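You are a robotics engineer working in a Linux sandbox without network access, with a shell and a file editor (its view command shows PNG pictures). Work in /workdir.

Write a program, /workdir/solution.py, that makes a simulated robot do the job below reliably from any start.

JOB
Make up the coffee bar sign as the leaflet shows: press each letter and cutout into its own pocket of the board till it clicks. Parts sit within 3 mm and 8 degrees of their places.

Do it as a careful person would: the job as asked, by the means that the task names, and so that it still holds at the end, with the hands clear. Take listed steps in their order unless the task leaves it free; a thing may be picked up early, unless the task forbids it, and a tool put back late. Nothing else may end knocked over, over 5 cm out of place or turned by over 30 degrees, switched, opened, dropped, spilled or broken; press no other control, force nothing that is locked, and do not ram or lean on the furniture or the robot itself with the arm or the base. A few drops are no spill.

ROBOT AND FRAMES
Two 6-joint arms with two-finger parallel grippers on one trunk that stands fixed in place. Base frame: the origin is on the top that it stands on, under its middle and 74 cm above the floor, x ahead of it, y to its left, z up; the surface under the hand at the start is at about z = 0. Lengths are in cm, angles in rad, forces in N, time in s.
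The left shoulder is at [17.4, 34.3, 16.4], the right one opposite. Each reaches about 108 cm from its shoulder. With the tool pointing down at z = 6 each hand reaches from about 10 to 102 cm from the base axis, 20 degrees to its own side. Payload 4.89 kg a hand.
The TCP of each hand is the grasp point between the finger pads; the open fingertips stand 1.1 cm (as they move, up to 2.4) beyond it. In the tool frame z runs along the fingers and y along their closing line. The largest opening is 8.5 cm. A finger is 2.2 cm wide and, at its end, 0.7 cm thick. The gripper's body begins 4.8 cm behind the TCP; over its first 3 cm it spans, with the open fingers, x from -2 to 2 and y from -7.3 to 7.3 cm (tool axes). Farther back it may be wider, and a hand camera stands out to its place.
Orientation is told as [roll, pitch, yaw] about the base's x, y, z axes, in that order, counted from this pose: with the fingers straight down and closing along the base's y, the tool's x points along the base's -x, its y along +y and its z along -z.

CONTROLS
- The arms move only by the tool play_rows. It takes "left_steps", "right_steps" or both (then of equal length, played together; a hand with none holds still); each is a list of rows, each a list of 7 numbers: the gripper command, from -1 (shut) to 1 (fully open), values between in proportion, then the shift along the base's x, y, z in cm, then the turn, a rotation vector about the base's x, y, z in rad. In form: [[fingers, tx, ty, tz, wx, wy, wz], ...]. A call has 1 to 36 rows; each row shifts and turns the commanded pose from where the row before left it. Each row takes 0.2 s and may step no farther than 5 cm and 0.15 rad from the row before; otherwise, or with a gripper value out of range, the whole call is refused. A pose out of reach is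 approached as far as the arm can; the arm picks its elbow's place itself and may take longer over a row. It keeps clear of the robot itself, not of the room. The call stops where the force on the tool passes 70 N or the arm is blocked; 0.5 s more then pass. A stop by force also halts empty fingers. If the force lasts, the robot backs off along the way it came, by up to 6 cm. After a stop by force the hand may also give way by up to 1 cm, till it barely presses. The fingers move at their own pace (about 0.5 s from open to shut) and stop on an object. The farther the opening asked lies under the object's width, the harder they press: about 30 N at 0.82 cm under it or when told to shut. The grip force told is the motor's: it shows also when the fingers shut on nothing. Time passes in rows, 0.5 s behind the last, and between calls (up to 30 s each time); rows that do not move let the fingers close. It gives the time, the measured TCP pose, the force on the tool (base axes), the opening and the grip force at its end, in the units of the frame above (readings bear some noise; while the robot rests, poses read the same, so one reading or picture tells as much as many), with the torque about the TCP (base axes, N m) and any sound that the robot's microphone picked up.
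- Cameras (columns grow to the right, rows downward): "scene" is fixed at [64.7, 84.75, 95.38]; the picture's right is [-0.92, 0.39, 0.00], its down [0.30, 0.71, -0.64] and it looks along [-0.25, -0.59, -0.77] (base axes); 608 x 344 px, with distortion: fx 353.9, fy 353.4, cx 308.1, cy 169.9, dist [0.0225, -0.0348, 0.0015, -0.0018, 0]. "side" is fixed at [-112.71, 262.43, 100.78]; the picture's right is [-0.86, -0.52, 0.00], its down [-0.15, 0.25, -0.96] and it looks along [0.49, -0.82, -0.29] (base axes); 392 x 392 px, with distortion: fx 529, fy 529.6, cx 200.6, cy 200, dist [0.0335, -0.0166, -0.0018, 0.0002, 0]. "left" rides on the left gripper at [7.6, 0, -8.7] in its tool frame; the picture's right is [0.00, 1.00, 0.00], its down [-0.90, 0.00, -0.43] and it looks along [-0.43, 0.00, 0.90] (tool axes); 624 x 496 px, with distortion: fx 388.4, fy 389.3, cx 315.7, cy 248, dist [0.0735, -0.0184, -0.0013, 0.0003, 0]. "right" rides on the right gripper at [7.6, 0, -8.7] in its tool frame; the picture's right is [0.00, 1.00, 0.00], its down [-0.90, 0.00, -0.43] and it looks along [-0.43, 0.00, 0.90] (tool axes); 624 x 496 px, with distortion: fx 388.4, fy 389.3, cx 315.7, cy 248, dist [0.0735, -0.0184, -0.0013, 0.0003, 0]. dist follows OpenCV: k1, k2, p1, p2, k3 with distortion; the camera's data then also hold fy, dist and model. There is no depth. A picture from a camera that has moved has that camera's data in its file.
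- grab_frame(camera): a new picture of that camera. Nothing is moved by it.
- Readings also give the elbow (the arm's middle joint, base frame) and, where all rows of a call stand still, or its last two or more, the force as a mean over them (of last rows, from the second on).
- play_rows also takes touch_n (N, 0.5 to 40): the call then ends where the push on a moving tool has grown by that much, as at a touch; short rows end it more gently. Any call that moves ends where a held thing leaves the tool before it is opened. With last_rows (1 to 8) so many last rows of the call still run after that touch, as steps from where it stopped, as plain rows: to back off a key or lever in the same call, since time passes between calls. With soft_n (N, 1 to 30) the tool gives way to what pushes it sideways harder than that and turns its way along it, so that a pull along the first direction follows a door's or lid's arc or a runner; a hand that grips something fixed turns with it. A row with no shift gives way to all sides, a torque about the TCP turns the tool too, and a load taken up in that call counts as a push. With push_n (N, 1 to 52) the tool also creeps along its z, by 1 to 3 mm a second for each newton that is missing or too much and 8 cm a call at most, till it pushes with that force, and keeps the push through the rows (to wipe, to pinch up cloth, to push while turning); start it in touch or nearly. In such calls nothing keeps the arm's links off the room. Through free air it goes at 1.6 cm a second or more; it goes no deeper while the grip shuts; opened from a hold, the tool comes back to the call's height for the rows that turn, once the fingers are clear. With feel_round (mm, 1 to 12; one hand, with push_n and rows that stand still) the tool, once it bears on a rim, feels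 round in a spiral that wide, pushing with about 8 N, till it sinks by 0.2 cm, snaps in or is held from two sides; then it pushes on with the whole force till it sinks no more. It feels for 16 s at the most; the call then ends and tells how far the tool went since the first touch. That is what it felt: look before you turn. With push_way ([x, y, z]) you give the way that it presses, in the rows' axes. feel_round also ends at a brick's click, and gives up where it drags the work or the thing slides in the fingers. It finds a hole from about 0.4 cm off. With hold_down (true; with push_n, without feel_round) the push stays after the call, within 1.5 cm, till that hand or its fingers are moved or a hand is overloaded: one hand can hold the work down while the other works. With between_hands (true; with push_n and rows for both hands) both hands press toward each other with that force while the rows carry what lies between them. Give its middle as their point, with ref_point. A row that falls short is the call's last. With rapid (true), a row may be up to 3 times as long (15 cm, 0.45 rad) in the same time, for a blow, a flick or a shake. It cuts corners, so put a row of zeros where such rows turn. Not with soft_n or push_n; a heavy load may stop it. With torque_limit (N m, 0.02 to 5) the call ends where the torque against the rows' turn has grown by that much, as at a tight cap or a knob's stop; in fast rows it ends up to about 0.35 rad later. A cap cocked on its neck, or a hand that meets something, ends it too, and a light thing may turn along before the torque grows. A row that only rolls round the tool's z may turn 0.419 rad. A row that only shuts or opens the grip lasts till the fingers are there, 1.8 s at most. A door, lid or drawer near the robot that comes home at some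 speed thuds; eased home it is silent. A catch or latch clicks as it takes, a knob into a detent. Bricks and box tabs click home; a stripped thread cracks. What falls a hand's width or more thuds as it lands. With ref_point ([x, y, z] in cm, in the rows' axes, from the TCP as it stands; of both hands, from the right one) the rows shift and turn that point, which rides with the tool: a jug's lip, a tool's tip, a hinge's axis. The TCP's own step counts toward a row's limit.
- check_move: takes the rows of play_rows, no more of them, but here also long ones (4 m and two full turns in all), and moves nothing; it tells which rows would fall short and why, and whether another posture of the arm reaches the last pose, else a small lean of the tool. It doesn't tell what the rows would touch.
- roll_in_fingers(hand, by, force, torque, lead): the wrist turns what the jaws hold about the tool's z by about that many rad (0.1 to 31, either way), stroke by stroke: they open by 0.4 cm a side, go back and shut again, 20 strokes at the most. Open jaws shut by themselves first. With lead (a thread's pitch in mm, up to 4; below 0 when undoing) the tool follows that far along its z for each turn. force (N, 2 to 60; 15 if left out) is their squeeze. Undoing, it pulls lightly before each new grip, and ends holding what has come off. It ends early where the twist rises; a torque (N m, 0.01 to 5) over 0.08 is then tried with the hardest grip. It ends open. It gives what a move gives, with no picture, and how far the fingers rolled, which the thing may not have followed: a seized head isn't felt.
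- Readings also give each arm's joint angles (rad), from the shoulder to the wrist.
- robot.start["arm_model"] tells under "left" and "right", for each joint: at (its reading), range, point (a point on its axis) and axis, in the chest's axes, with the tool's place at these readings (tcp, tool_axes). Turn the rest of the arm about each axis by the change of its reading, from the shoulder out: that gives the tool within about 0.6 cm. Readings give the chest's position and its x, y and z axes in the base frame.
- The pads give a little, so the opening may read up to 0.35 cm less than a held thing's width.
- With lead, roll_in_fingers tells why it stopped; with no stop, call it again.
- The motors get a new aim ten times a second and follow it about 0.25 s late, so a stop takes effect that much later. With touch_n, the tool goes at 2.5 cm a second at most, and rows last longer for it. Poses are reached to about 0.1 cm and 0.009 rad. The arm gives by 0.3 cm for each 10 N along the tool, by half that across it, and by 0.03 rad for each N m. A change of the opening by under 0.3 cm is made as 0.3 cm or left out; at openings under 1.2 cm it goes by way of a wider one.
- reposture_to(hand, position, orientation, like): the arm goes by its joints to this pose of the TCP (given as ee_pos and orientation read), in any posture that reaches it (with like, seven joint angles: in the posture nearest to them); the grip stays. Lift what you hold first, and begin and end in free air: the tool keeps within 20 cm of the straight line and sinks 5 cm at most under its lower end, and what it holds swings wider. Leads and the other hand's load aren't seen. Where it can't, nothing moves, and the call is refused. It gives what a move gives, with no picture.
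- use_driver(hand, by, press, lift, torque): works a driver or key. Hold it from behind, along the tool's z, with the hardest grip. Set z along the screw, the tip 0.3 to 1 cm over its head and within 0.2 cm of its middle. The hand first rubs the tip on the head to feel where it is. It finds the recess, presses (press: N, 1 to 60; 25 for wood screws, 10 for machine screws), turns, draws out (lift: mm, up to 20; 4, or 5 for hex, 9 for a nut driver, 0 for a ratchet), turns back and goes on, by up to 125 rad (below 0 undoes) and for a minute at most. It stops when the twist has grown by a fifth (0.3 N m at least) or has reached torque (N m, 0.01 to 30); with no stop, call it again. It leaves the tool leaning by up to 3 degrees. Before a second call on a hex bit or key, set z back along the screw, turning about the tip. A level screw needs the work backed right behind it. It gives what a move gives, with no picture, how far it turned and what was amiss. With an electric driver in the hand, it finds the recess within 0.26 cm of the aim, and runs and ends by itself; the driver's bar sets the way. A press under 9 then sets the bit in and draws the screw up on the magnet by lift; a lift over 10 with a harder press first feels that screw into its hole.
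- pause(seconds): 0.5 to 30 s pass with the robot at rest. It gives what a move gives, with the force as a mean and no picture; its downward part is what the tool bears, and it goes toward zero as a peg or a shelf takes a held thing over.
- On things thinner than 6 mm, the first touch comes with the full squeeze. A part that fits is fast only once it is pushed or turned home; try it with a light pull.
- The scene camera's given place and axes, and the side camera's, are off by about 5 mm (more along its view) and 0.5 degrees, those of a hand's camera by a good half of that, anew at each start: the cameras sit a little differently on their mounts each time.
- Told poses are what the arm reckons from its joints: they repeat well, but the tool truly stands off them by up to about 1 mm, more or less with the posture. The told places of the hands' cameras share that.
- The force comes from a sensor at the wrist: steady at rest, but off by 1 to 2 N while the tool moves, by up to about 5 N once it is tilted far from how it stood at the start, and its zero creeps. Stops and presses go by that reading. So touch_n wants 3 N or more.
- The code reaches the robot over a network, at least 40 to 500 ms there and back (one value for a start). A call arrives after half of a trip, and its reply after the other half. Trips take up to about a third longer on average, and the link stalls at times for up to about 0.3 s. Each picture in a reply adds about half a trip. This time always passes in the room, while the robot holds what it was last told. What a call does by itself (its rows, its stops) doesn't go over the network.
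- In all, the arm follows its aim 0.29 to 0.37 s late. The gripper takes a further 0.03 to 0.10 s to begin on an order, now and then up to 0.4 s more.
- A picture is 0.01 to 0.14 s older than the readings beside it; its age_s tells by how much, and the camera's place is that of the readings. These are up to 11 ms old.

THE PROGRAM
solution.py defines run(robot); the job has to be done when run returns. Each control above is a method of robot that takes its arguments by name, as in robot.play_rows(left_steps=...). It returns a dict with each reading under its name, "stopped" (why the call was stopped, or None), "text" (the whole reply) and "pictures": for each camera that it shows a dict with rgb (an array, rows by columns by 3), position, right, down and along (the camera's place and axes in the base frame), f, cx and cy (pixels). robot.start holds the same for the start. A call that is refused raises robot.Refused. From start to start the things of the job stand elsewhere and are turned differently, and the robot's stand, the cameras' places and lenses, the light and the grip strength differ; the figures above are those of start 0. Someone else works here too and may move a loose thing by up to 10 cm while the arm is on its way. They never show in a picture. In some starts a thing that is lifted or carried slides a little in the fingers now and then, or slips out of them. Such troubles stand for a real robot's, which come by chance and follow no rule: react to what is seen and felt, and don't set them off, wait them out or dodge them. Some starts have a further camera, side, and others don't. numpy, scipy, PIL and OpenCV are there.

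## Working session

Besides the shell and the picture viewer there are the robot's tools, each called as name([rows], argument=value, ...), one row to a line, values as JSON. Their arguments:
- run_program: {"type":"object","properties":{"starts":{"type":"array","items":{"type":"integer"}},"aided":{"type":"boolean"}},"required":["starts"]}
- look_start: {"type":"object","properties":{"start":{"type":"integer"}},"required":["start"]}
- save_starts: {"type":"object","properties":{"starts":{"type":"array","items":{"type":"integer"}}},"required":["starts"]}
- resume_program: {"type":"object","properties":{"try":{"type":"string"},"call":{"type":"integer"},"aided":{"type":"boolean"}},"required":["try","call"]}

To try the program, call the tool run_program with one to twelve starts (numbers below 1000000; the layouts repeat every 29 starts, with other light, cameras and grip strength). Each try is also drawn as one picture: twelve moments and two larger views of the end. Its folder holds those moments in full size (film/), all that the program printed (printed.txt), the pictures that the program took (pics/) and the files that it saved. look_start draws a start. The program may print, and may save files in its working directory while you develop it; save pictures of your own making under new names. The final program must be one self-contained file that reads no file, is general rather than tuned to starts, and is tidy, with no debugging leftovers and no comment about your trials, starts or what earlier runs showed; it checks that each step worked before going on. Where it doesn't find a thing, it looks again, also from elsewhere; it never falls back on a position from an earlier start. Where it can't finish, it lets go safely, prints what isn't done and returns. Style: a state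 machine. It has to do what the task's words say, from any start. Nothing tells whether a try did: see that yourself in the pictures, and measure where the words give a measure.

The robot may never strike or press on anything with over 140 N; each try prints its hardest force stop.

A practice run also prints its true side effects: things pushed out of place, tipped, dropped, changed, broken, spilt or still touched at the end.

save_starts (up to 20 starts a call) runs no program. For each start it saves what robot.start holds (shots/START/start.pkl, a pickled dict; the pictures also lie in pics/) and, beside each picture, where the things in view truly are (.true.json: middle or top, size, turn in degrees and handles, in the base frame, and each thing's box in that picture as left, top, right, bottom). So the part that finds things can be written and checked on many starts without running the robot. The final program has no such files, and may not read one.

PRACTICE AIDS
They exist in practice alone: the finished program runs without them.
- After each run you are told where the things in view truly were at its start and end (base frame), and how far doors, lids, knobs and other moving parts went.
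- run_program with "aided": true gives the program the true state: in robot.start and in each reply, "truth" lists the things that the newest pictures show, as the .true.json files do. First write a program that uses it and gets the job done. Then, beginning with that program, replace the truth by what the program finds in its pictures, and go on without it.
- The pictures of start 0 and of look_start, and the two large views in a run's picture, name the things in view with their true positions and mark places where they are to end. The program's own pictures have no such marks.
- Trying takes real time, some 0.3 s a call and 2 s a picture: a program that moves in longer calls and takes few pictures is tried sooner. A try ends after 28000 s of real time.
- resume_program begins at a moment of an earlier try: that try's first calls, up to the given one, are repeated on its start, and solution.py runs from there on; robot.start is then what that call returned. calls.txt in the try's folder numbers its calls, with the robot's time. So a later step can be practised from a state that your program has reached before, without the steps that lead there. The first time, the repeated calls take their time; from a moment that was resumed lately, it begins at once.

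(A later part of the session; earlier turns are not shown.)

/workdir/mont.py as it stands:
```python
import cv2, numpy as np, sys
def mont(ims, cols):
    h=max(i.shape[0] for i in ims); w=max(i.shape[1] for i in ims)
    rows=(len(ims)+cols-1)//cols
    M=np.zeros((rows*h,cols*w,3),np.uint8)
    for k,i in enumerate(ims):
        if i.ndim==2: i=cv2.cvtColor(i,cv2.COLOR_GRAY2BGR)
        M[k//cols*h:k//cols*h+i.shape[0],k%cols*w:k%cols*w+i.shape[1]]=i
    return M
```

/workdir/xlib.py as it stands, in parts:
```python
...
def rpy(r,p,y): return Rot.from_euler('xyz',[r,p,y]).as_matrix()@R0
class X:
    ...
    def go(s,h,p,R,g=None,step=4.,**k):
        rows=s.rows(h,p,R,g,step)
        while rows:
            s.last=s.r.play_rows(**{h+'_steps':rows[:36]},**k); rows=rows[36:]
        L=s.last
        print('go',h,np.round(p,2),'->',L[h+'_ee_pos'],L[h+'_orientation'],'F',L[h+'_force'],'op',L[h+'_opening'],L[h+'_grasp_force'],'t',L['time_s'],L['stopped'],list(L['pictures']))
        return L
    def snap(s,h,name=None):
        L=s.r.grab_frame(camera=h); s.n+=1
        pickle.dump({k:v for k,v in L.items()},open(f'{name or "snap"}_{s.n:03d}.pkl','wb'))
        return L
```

View /workdir/v/a.png

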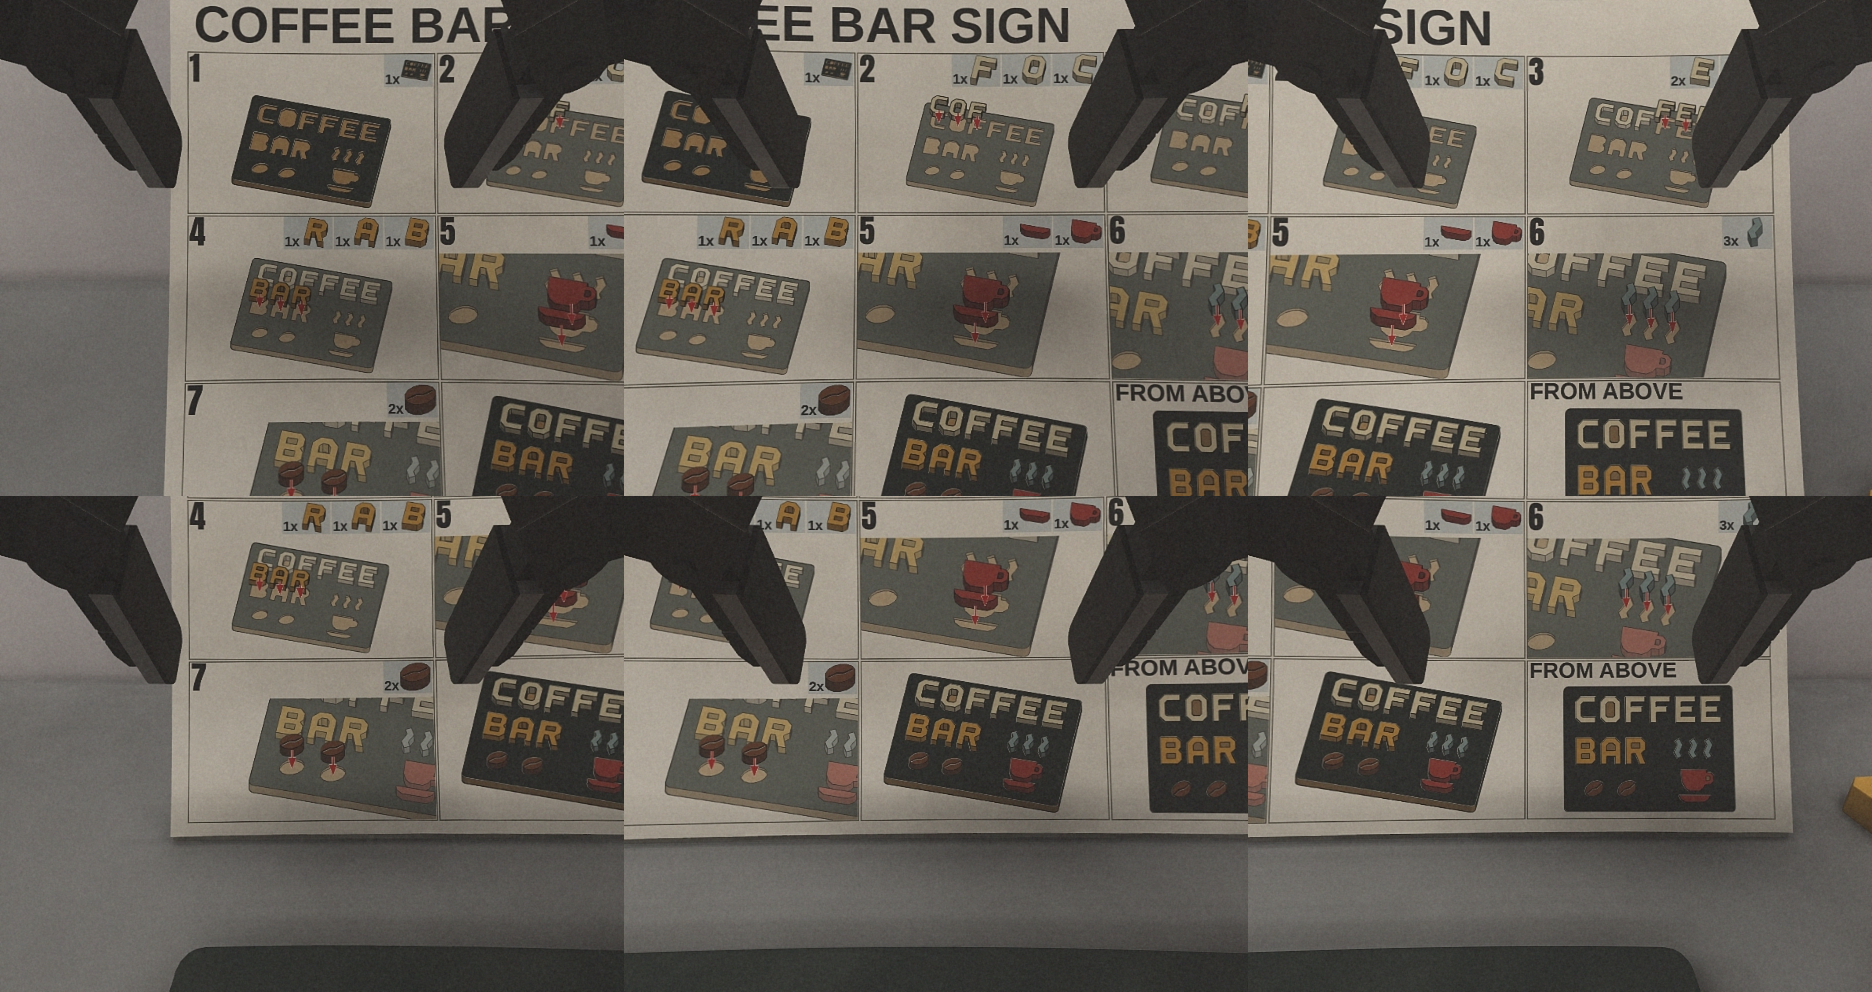

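View /workdir/v/c.png

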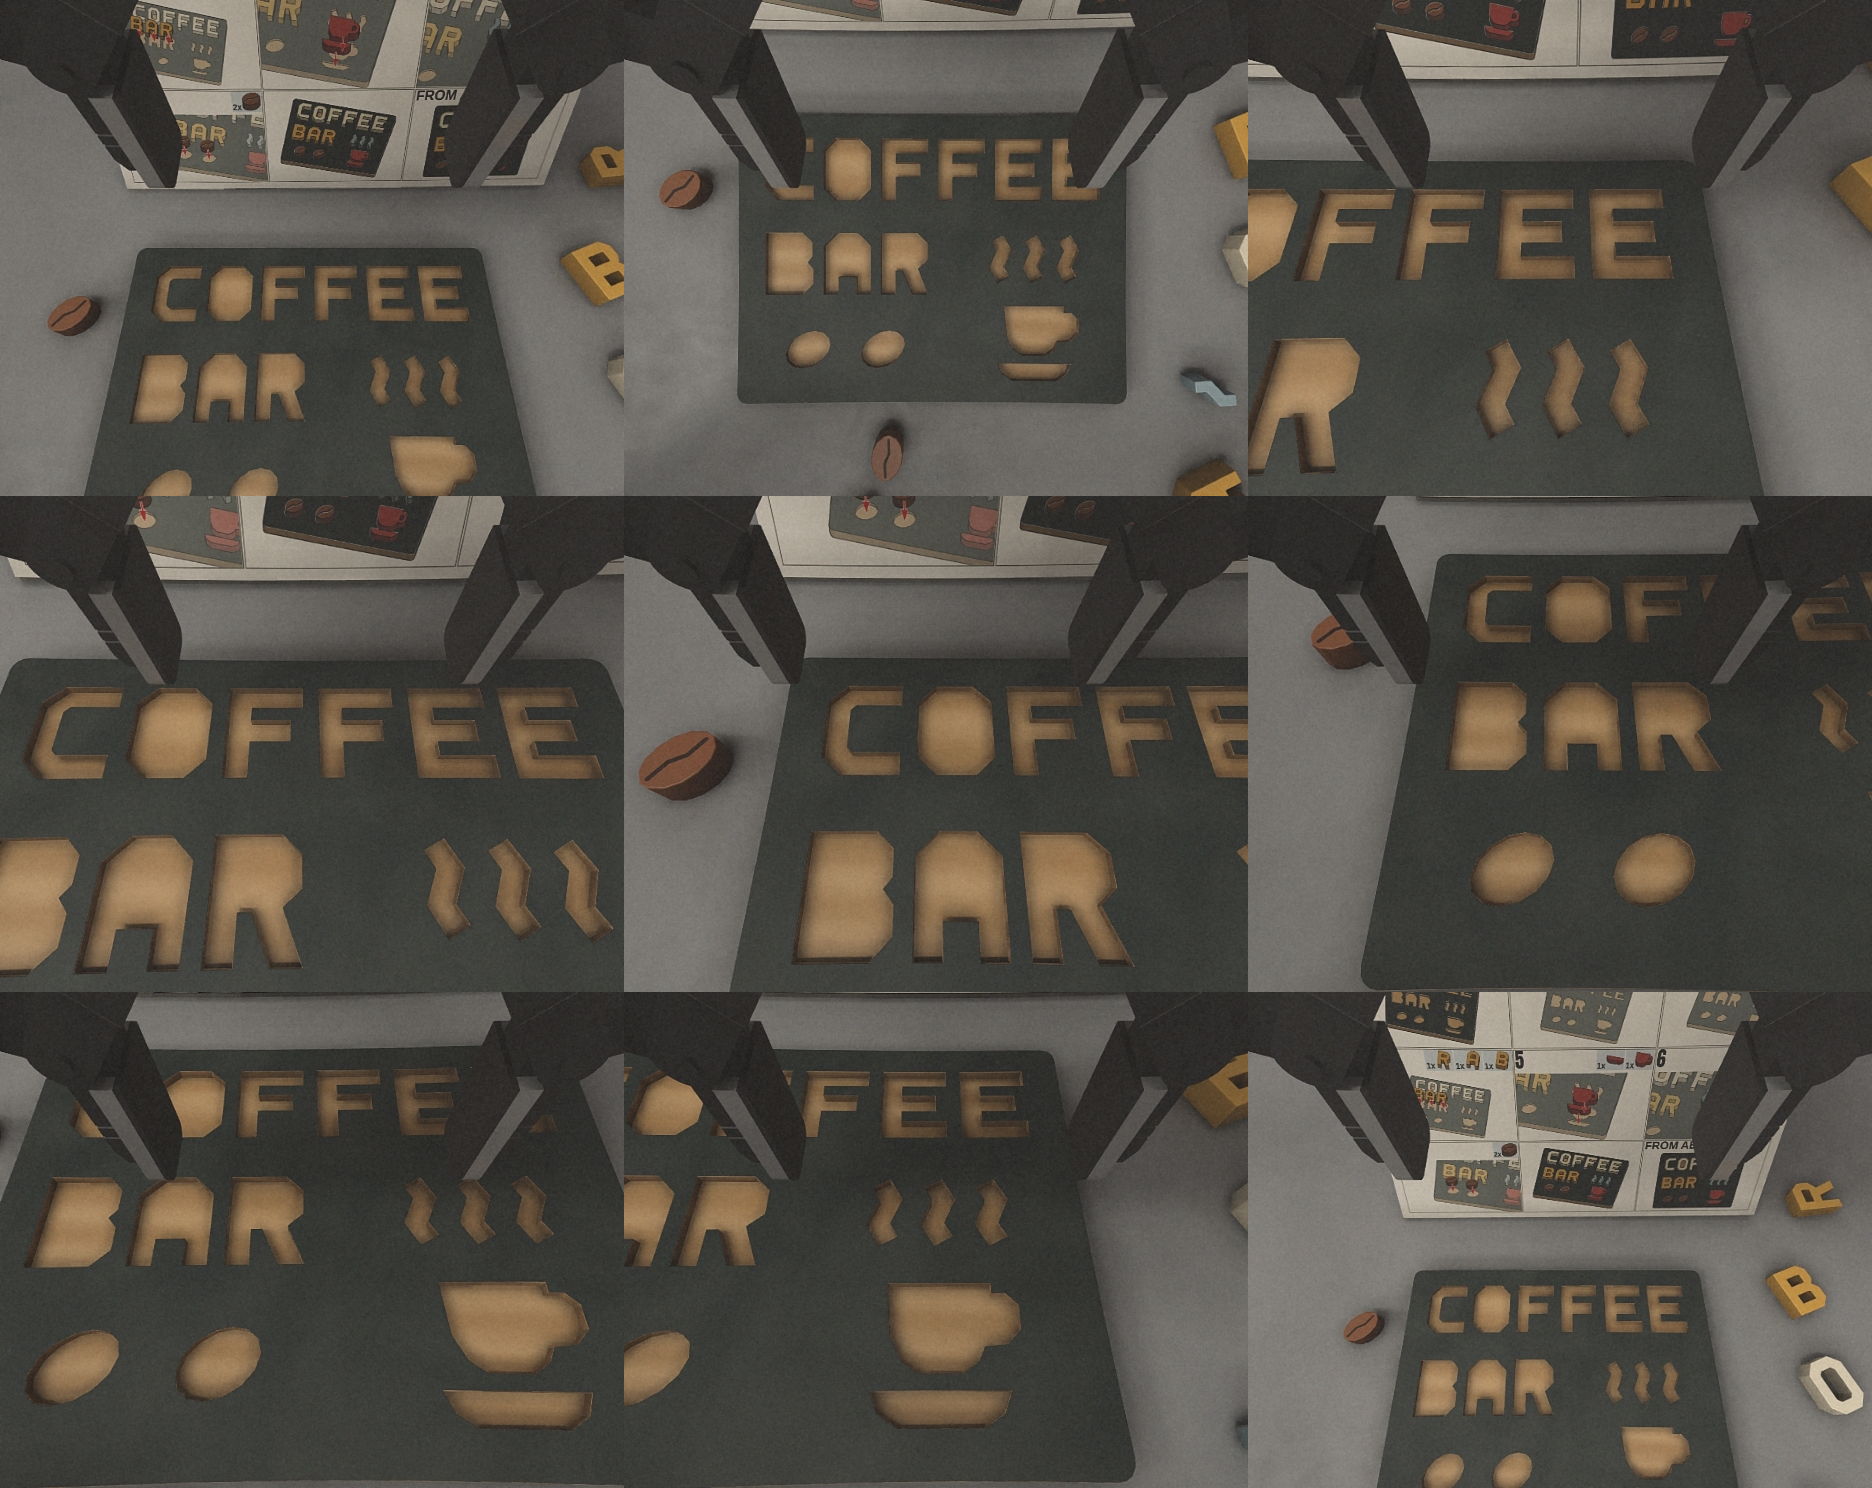

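```bash
cd /workdir; cat xlib.py > solution.py; cat >> solution.py <<'E'
def run(robot):
    x=X(robot)
    T=robot.start['truth']
    x.go('left',[45,50,34],rpy(0,0,0))
    x.go('right',[45,-35,30],rpy(0,0,0))
    for t in T[1:]:
        c=np.array(t['centre']); h='left' if c[1]>0 else 'right'
        if t['name'] in ('cream c letter',) or c[0]>25 or 1:
            x.go(h,[c[0]+5,c[1],12],rpy(0,0,0))
            L=x.go(h,[c[0]+3,c[1],5.5],rpy(0,0,0)); x.snap(h,t['name'].split()[-2]+'_'+h)
            x.go(h,[c[0]+7.6,c[1],7],rpy(0,.25,0)); x.snap(h,t['name'].split()[-2]+'_'+h)
            if 'saucer' in t['name']:
                for yaw in (-.8,.8):
                    R=rpy(0,0,yaw); x.go(h,c*[1,1,0]+R@[-2,0,-5],R); x.snap(h,'saucer_'+h)
            x.go(h,[c[0]+5,c[1],12],rpy(0,0,0))
E
python3 -c "
import json
print([(t['name'],t['centre']) for t in json.load(open('shots/27/pics/000_scene.true.json'))['things']])"
```

```text
[('sign board', [34.5, -3.9, 0.9]), ('cream c letter', [36.4, 25.1, 1.0]), ('cream o letter', [35.5, -29.3, 1.0]), ('cream f letter', [41.0, -39.6, 1.0]), ('cream f letter', [13.0, 24.5, 1.0]), ('cream e letter', [58.2, 40.6, 1.0]), ('cream e letter', [29.2, 35.5, 1.0]), ('yellow b letter', [19.6, -32.2, 1.0]), ('yellow a letter', [13.0, -11.8, 1.0]), ('yellow r letter', [46.4, -25.0, 1.0]), ('cup cutout', [39.4, 38.9, 1.0]), ('saucer cutout', [50.0, 13.7, 0.6]), ('steam cutout', [51.3, -6.3, 1.0]), ('steam cutout', [18.1, -24.8, 1.0]), ('steam cutout', [13.2, 31.3, 1.0]), ('bean cutout', [46.3, 50.8, 1.0])]
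```

run_program(starts=[21], aided=true)

```text
start 21: the program ran to its end; ended at 102 s after 96 calls; force stops 0; side effects: none; picture: runs/004_start21/film.png
truly, at the start (base frame, cm): sign board middle [29.2, 1.7, 0.9], turned 175.0 degrees; cream c letter middle [22.7, 43.3, 1.0], turned -13.0 degrees; cream o letter middle [16.9, -23.3, 1.0], turned 118.0 degrees; cream f letter middle [26.9, -41.4, 1.0], turned 97.0 degrees; cream f letter middle [24.4, 30.8, 1.0], turned 123.0 degrees; cream e letter middle [49.9, 41.9, 1.0], turned 92.0 degrees; cream e letter middle [41.5, 37.9, 1.0], turned 95.0 degrees; yellow b letter middle [36.4, -33.7, 1.0], turned -165.0 degrees; yellow a letter middle [45.2, -37.8, 1.0], turned 61.0 degrees; yellow r letter middle [29.4, -33.9, 1.0], turned -166.0 degrees; cup cutout middle [37.9, 22.2, 1.0], turned -32.0 degrees; saucer cutout middle [50.1, 29.4, 0.6], turned -60.0 degrees; steam cutout middle [52.9, -21.4, 1.0], turned 71.0 degrees; steam cutout middle [51.8, -28.7, 1.0], turned 113.0 degrees; steam cutout middle [30.3, 17.9, 1.0], turned -148.0 degrees; bean cutout middle [14.9, 34.1, 1.0], turned -23.0 degrees
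truly, at the end (base frame, cm): sign board middle [29.2, 1.7, 0.9], turned 175.0 degrees; cream c letter middle [22.7, 43.3, 1.0], turned -13.0 degrees; cream o letter middle [16.9, -23.3, 1.0], turned 118.0 degrees; cream f letter middle [26.9, -41.4, 1.0], turned 97.0 degrees; cream f letter middle [24.4, 30.8, 1.0], turned 123.0 degrees; cream e letter middle [49.9, 41.9, 1.0], turned 92.0 degrees; cream e letter middle [41.5, 37.9, 1.0], turned 95.0 degrees; yellow b letter middle [36.4, -33.7, 1.0], turned -165.0 degrees; yellow a letter middle [45.2, -37.8, 1.0], turned 61.0 degrees; yellow r letter middle [29.4, -33.9, 1.0], turned -166.0 degrees; cup cutout middle [37.9, 22.2, 1.0], turned -32.0 degrees; saucer cutout middle [50.1, 29.4, 0.6], turned -60.0 degrees; steam cutout middle [52.9, -21.4, 1.0], turned 71.0 degrees; steam cutout middle [51.8, -28.7, 1.0], turned 113.0 degrees; steam cutout middle [30.3, 17.9, 1.0], turned -148.0 degrees; bean cutout middle [14.9, 34.1, 1.0], turned -23.0 degrees
29.4  5.5] -> [53.07, 29.34, 5.54] [-0.003, -0.001, 0.0] F [0.3, 0.7, 0.8] op 8.52 0.0 t 68.0 None []
go left [57.7 29.4  7. ] -> [57.68, 29.41, 6.95] [-0.007, 0.246, 0.0] F [-0.2, 0.9, -0.5] op 8.52 0.0 t 69.4 None []
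go left [51.49 27.97  5.  ] -> [51.63, 27.93, 5.01] [0.009, 0.002, -0.801] F [0.5, 0.5, 0.1] op 8.52 0.1 t 71.9 None []
go left [51.49 30.83  5.  ] -> [51.43, 30.8, 4.99] [-0.003, 0.0, 0.803] F [0.1, -0.5, -0.4] op 8.52 0.1 t 75.5 None []
go left [55.1 29.4 12. ] -> [55.06, 29.41, 11.97] [-0.003, -0.003, 0.002] F [-0.2, 0.3, -0.2] op 8.52 0.1 t 78.0 None []
go right [ 57.9 -21.4  12. ] -> [57.87, -21.39, 12.03] [-0.002, 0.005, 0.005] F [-0.2, 0.4, -0.2] op 8.52 0.1 t 80.2 None []
go right [ 55.9 -21.4   5.5] -> [55.9, -21.38, 5.52] [0.002, -0.001, -0.002] F [0.1, 0.0, 0.3] op 8.52 0.1 t 81.5 None []
go right [ 60.5 -21.4   7. ] -> [60.51, -21.42, 7.02] [0.0, 0.25, 0.0] F [-0.4, -0.2, -0.4] op 8.52 0.0 t 83.0 None []
go right [ 57.9 -21.4  12. ] -> [57.91, -21.38, 11.99] [0.0, 0.004, -0.002] F [0.3, 0.3, -0.4] op 8.52 0.0 t 84.5 None []
go right [ 56.8 -28.7  12. ] -> [56.89, -28.7, 11.97] [0.005, -0.005, -0.002] F [0.1, 0.5, -0.3] op 8.52 0.1 t 85.7 None []
go right [ 54.8 -28.7   5.5] -> [54.72, -28.69, 5.54] [-0.005, 0.004, 0.005] F [0.0, 0.4, -0.2] op 8.52 0.0 t 86.9 None []
go right [ 59.4 -28.7   7. ] -> [59.39, -28.73, 7.0] [0.0, 0.246, 0.0] F [-0.4, -0.2, 0.2] op 8.52 0.1 t 88.4 None []
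go right [ 56.8 -28.7  12. ] -> [56.78, -28.67, 11.94] [0.002, -0.002, -0.002] F [0.3, -0.2, -0.3] op 8.52 0.0 t 90.0 None []
go left [35.3 17.9 12. ] -> [35.35, 17.87, 11.97] [0.006, 0.002, -0.005] F [-0.1, 0.0, -0.3] op 8.52 0.1 t 92.0 None []
go left [33.3 17.9  5.5] -> [33.3, 17.91, 5.62] [-0.005, 0.002, 0.004] F [0.5, 0.3, 0.4] op 8.52 0.0 t 93.2 None []
go left [37.9 17.9  7. ] -> [37.86, 17.88, 6.98] [0.003, 0.251, -0.005] F [-0.1, 1.1, 0.2] op 8.52 0.1 t 94.9 None []
go left [35.3 17.9 12. ] -> [35.34, 17.93, 11.93] [-0.003, -0.003, 0.002] F [-0.3, 0.4, 0.0] op 8.52 0.0 t 96.3 None []
go left [19.9 34.1 12. ] -> [23.69, 30.09, 11.99] [-0.003, -0.003, 0.0] F [-0.1, -0.3, 0.6] op 8.52 0.0 t 98.2 None []
go left [17.9 34.1  5.5] -> [23.71, 30.1, 12.01] [-0.002, -0.002, 0.0] F [0.0, -0.4, 0.3] op 8.52 0.0 t 99.2 None []
go left [22.5 34.1  7. ] -> [23.65, 30.18, 11.9] [0.002, 0.007, 0.0] F [-0.1, 0.2, -0.1] op 8.52 0.0 t 100.4 None []
go left [19.9 34.1 12. ] -> [23.65, 30.18, 11.9] [0.002, 0.007, 0.0] F [0.1, 0.1, 0.2] op 8.52 0.0 t 101.7 None []
```

```bash
cd /workdir; ls runs/004_start21/*.pkl | wc -l; grep -n "go" runs/004_start21/printed.txt | head -30; python3 -c "
from mont import *
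import glob,pickle
fs=sorted(glob.glob('runs/004_start21/*.pkl'),key=lambda f:f[-7:])
ims=[]
for f in fs:
    d=pickle.load(open(f,'rb')); p=list(d['pictures'].values())[0]
    i=cv2.rotate(p['rgb'][...,::-1].copy(),cv2.ROTATE_180); cv2.putText(i,f.split('/')[-1],(5,25),0,0.8,(0,255,255),2); ims.append(i)
cv2.imwrite('v/a.png',mont(ims[0:24:2],3))
cv2.imwrite('v/b.png',mont(ims[18:30],3))
"
```

```text
32
1:go left [45 50 34] -> [44.98, 49.98, 33.99] [-0.003, 0.0, -0.002] F [0.2, 0.2, 0.0] op 8.52 0.1 t 2.6 None []
2:go right [ 45 -35  30] -> [45.01, -34.98, 29.98] [-0.002, -0.002, -0.002] F [0.1, -0.1, 0.1] op 8.52 0.1 t 4.4 None []
3:go left [27.7 43.3 12. ] -> [27.65, 43.29, 11.99] [0.0, -0.001, -0.002] F [-0.2, 0.4, 0.5] op 8.52 0.1 t 6.8 None []
4:go left [25.7 43.3  5.5] -> [26.18, 43.31, 7.03] [-0.002, 0.002, -0.002] F [0.2, 0.0, 0.2] op 8.52 0.0 t 8.0 None []
5:go left [30.3 43.3  7. ] -> [30.33, 43.34, 6.98] [0.005, 0.248, 0.0] F [-1.0, 0.8, -0.3] op 8.52 0.1 t 9.5 None []
6:go left [27.7 43.3 12. ] -> [27.68, 43.31, 11.95] [-0.003, -0.003, -0.002] F [0.1, 0.2, -0.1] op 8.52 0.0 t 10.9 None []
7:go right [ 21.9 -23.3  12. ] -> [21.82, -23.36, 12.05] [-0.003, -0.002, -0.002] F [0.3, 0.2, -0.1] op 8.52 0.1 t 13.3 None []
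8:go right [ 19.9 -23.3   5.5] -> [19.96, -23.29, 5.5] [0.007, 0.002, 0.007] F [0.3, 0.3, 0.3] op 8.52 0.0 t 14.6 None []
9:go right [ 24.5 -23.3   7. ] -> [24.47, -23.27, 6.94] [-0.003, 0.253, -0.002] F [-0.3, -0.4, -0.1] op 8.52 0.0 t 16.0 None []
10:go right [ 21.9 -23.3  12. ] -> [21.92, -23.3, 11.98] [0.002, -0.005, -0.002] F [0.4, 0.1, -0.8] op 8.52 0.1 t 17.5 None []
11:go right [ 31.9 -41.4  12. ] -> [31.84, -41.48, 12.03] [0.005, 0.0, -0.002] F [0.0, 0.2, -0.4] op 8.52 0.0 t 19.6 None []
12:go right [ 29.9 -41.4   5.5] -> [29.98, -41.38, 5.52] [-0.007, 0.005, -0.002] F [0.3, 0.4, 0.0] op 8.52 0.0 t 20.8 None []
13:go right [ 34.5 -41.4   7. ] -> [34.48, -41.31, 6.96] [0.0, 0.251, 0.003] F [-0.4, -0.4, 0.0] op 8.52 0.1 t 22.2 None []
14:go right [ 31.9 -41.4  12. ] -> [31.93, -41.46, 11.96] [0.005, -0.005, 0.003] F [0.0, 0.0, 0.2] op 8.52 0.0 t 23.8 None []
15:go left [29.4 30.8 12. ] -> [29.37, 30.77, 11.97] [0.004, 0.003, 0.009] F [-0.4, 0.3, 0.9] op 8.52 0.1 t 25.4 None []
16:go left [27.4 30.8  5.5] -> [27.38, 30.8, 5.52] [0.0, 0.001, 0.0] F [0.1, 0.0, 0.1] op 8.52 0.0 t 26.8 None []
17:go left [32.  30.8  7. ] -> [32.03, 30.87, 6.92] [0.002, 0.243, 0.0] F [-0.5, 0.3, -0.3] op 8.52 0.0 t 28.2 None []
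18:go left [29.4 30.8 12. ] -> [29.39, 30.74, 12.0] [-0.002, 0.0, 0.002] F [0.7, -0.3, 0.6] op 8.52 0.1 t 29.9 None []
19:go left [54.9 41.9 12. ] -> [54.9, 41.85, 12.02] [-0.002, 0.004, -0.009] F [-0.8, -0.1, 0.2] op 8.52 0.1 t 32.2 None []
20:go left [52.9 41.9  5.5] -> [52.9, 41.91, 5.55] [-0.002, 0.002, 0.0] F [-0.5, 0.0, 0.2] op 8.52 0.0 t 33.4 None []
21:go left [57.5 41.9  7. ] -> [57.46, 41.95, 6.95] [0.007, 0.246, 0.002] F [-0.7, 1.2, -0.3] op 8.52 0.1 t 34.9 None []
22:go left [54.9 41.9 12. ] -> [54.89, 41.88, 12.02] [-0.003, 0.002, 0.0] F [0.2, 0.8, -0.3] op 8.52 0.0 t 36.4 None []
23:go left [46.5 37.9 12. ] -> [46.52, 37.89, 11.99] [-0.002, -0.002, 0.0] F [0.0, 0.5, 0.1] op 8.52 0.2 t 37.8 None []
24:go left [44.5 37.9  5.5] -> [44.5, 37.92, 5.47] [-0.003, 0.002, 0.0] F [-0.4, -0.2, 0.1] op 8.52 0.0 t 39.0 None []
25:go left [49.1 37.9  7. ] -> [49.07, 37.78, 7.05] [0.009, 0.246, 0.002] F [-0.6, 0.2, -0.4] op 8.52 0.0 t 40.5 None []
26:go left [46.5 37.9 12. ] -> [46.55, 37.98, 12.0] [-0.004, -0.002, 0.0] F [-0.3, -0.2, -0.6] op 8.52 0.1 t 41.9 None []
27:go right [ 41.4 -33.7  12. ] -> [41.37, -33.69, 12.01] [-0.005, 0.0, 0.002] F [-0.2, -0.2, -0.3] op 8.52 0.0 t 43.5 None []
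28:go right [ 39.4 -33.7   5.5] -> [39.41, -33.72, 5.56] [-0.002, -0.002, 0.004] F [-0.2, 0.2, 0.0] op 8.52 0.0 t 44.7 None []
29:go right [ 44.  -33.7   7. ] -> [43.99, -33.66, 6.94] [0.002, 0.253, -0.005] F [-0.4, 0.0, 0.3] op 8.52 0.1 t 46.1 None []
30:go right [ 41.4 -33.7  12. ] -> [41.38, -33.74, 11.92] [-0.002, 0.0, 0.002] F [0.0, 0.4, -0.9] op 8.52 0.1 t 47.6 None []
```

View /workdir/v/a.png

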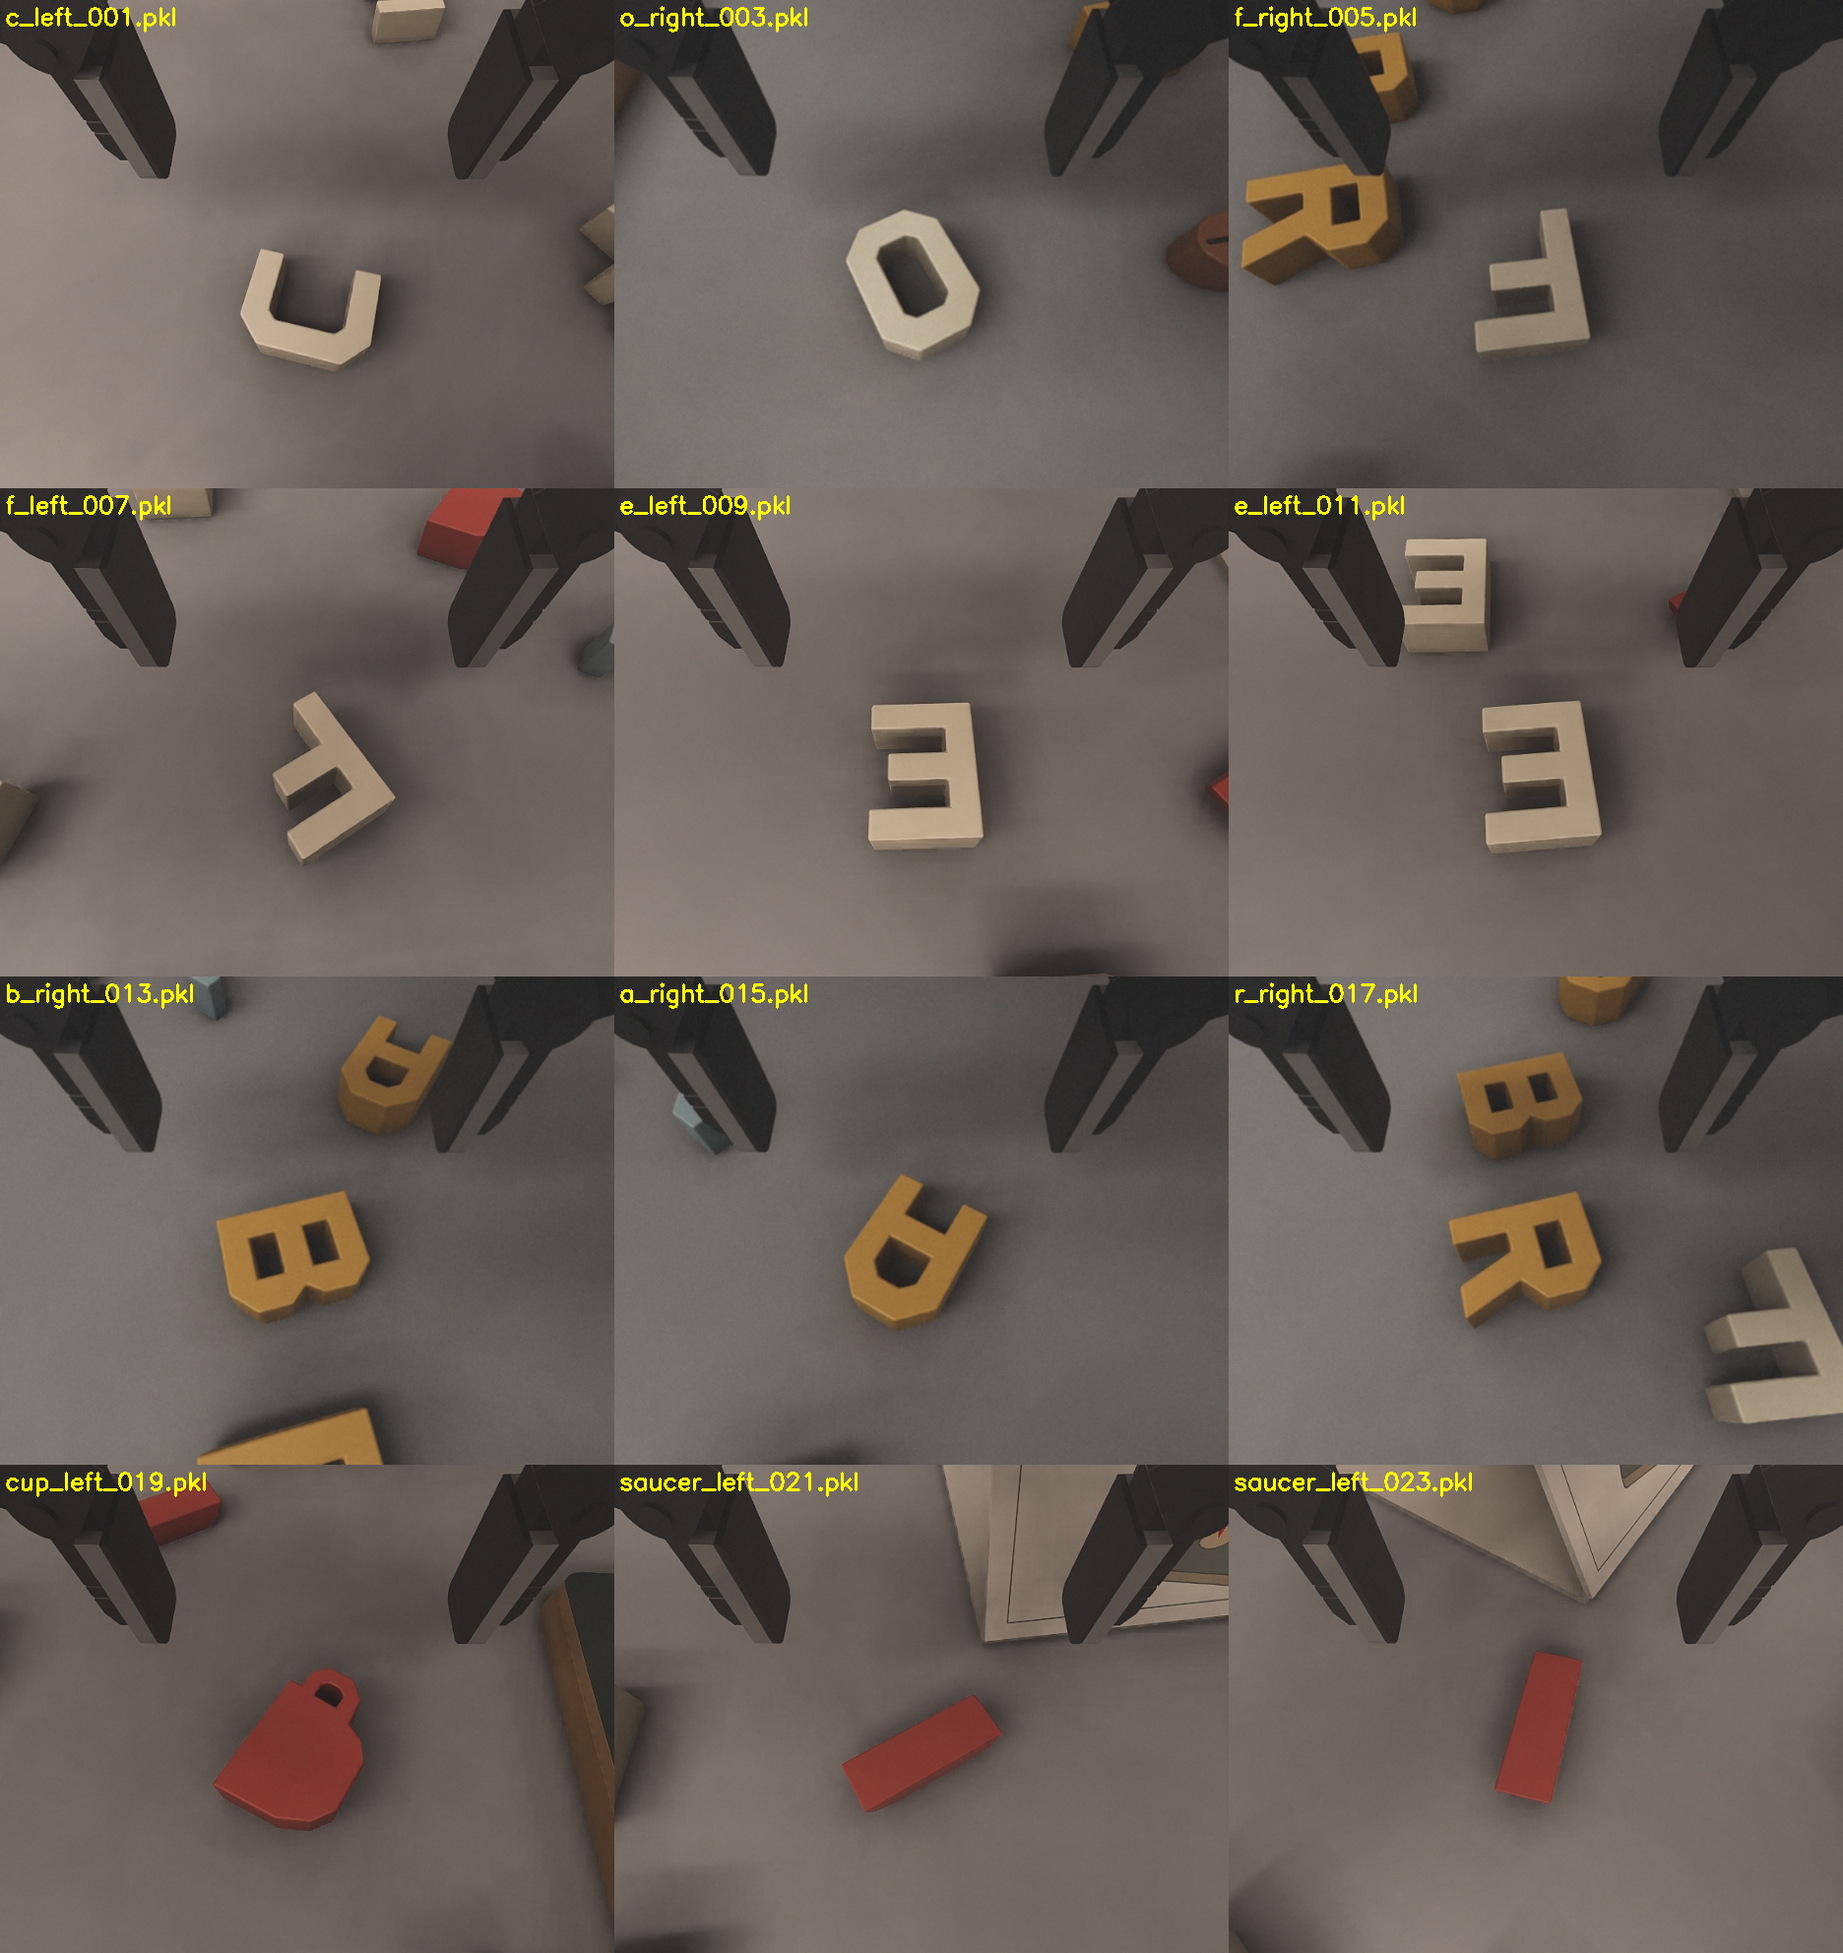

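View /workdir/v/b.png

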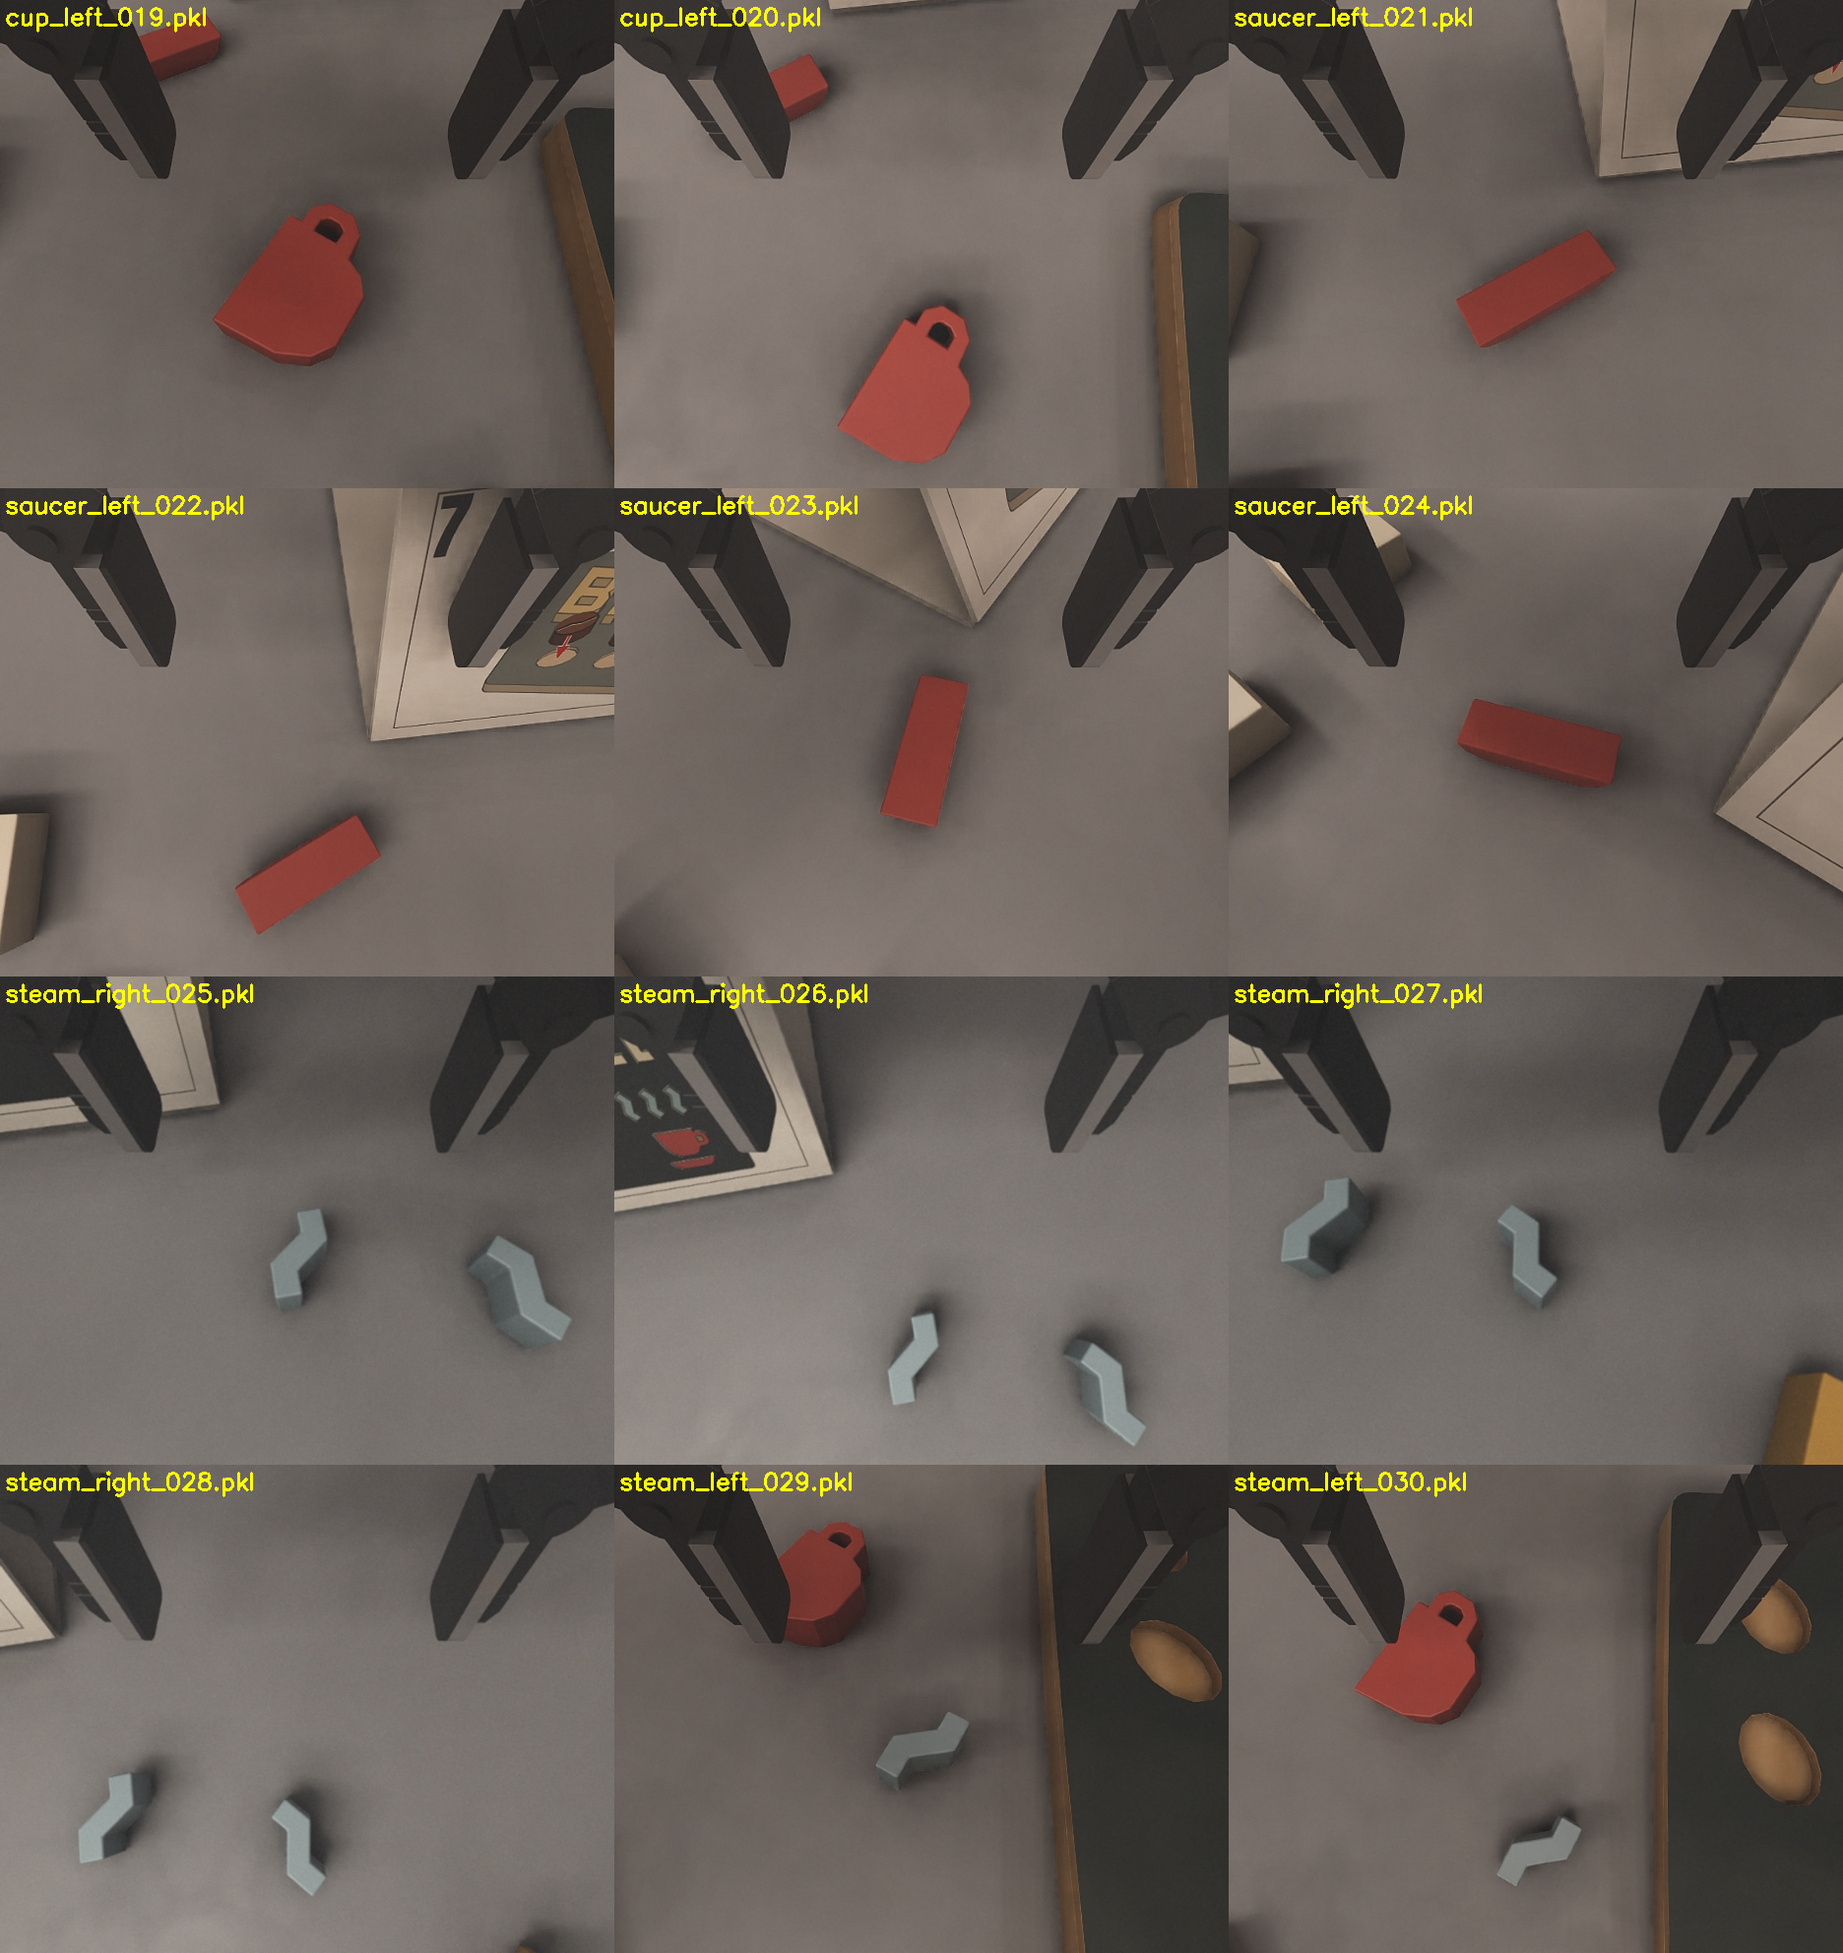

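```bash
cd /workdir; cat > geo.py <<'E'
import numpy as np, cv2, pickle, glob
from scipy.spatial.transform import Rotation as Rot
def load(f):
    d=pickle.load(open(f,'rb')); return list(d['pictures'].values())[0], d.get('truth')
def axes(p):
    R=np.stack([p['right'],p['down'],p['along']],1).astype(float); u,_,v=np.linalg.svd(R); return u@v
def proj(p,P,dx=None):
    R=axes(p); c=np.array(p['position'],float)
    if dx is not None: c=c+R@dx[:3]; R=R@Rot.from_rotvec(dx[3:6]).as_matrix()
    q=(P-c)@R; x=q[...,0]/q[...,2]; y=q[...,1]/q[...,2]; k1,k2,p1,p2,k3=p['dist']; r=x*x+y*y; s=1+r*(k1+r*(k2+r*k3))
    return np.stack([p['f']*(x*s+2*p1*x*y+p2*(r+2*x*x))+p['cx'], p['fy']*(y*s+p1*(r+2*y*y)+2*p2*x*y)+p['cy']],-1)
def place(xy,pose,z):
    c,s=np.cos(pose[2]),np.sin(pose[2]); xy=np.asarray(xy,float)
    return np.stack([pose[0]+c*xy[...,0]-s*xy[...,1],pose[1]+s*xy[...,0]+c*xy[...,1],np.zeros(xy.shape[:-1])+z],-1)
def rect(p,pose,z,x0,x1,y0,y1,k,dx=None):
    gx,gy=np.meshgrid(x0+(np.arange(int(round((x1-x0)*k)))+.5)/k,y1-(np.arange(int(round((y1-y0)*k)))+.5)/k)
    uv=proj(p,place(np.stack([gx,gy],-1),pose,z),dx).astype(np.float32)
    return cv2.remap(p['rgb'][...,::-1].copy(),uv[...,0],uv[...,1],cv2.INTER_CUBIC)
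def grid(im,x0,x1,y0,y1,k,step=1):
    o=im.copy()
    for x in np.arange(np.ceil(x0),x1,step):
        u=int((x-x0)*k); cv2.line(o,(u,0),(u,o.shape[0]),(255,255,0),1); cv2.putText(im,f'{x:g}',(u+2,12),0,.4,(0,255,255),1)
    for y in np.arange(np.ceil(y0),y1,step):
        v=int((y1-y)*k); cv2.line(o,(0,v),(o.shape[1],v),(255,255,0),1); cv2.putText(im,f'{y:g}',(2,v-2),0,.4,(0,255,255),1)
    return cv2.addWeighted(im,.75,o,.25,0)
E
python3 -c "
from geo import *
from mont import mont
fs=sorted(glob.glob('runs/004_start21/*.pkl'),key=lambda f:f[-7:])
T=None; ims=[]
names=['c','o','f','f','e','e','b','a','r','cup','saucer','steam']
import json
for i,n in [(1,'c'),(3,'o'),(7,'f'),(9,'e'),(13,'b'),(15,'a'),(17,'r'),(19,'cup'),(27,'steam')]:
    p,T=load(fs[i]); c=p['position']
    t=min([t for t in T if t['name'].split()[-2]==n],key=lambda t:np.hypot(t['centre'][0]-c[0],t['centre'][1]-c[1]))
    pose=[*t['centre'][:2],np.radians(t['yaw'])]
    ims.append(grid(rect(p,pose,1.9,-3.5,3.5,-3.3,3.3,80),-3.5,3.5,-3.3,3.3,80))
cv2.imwrite('v/a.png',mont(ims,3))
p,T=load('runs/003_start3/snap_010.pkl')
cv2.imwrite('v/b.png',grid(rect(p,[36,0,-np.pi/2],1.8,-16.5,16.5,-12.5,12.5,55),-16.5,16.5,-12.5,12.5,55))
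"
```

```text
(no output)
```

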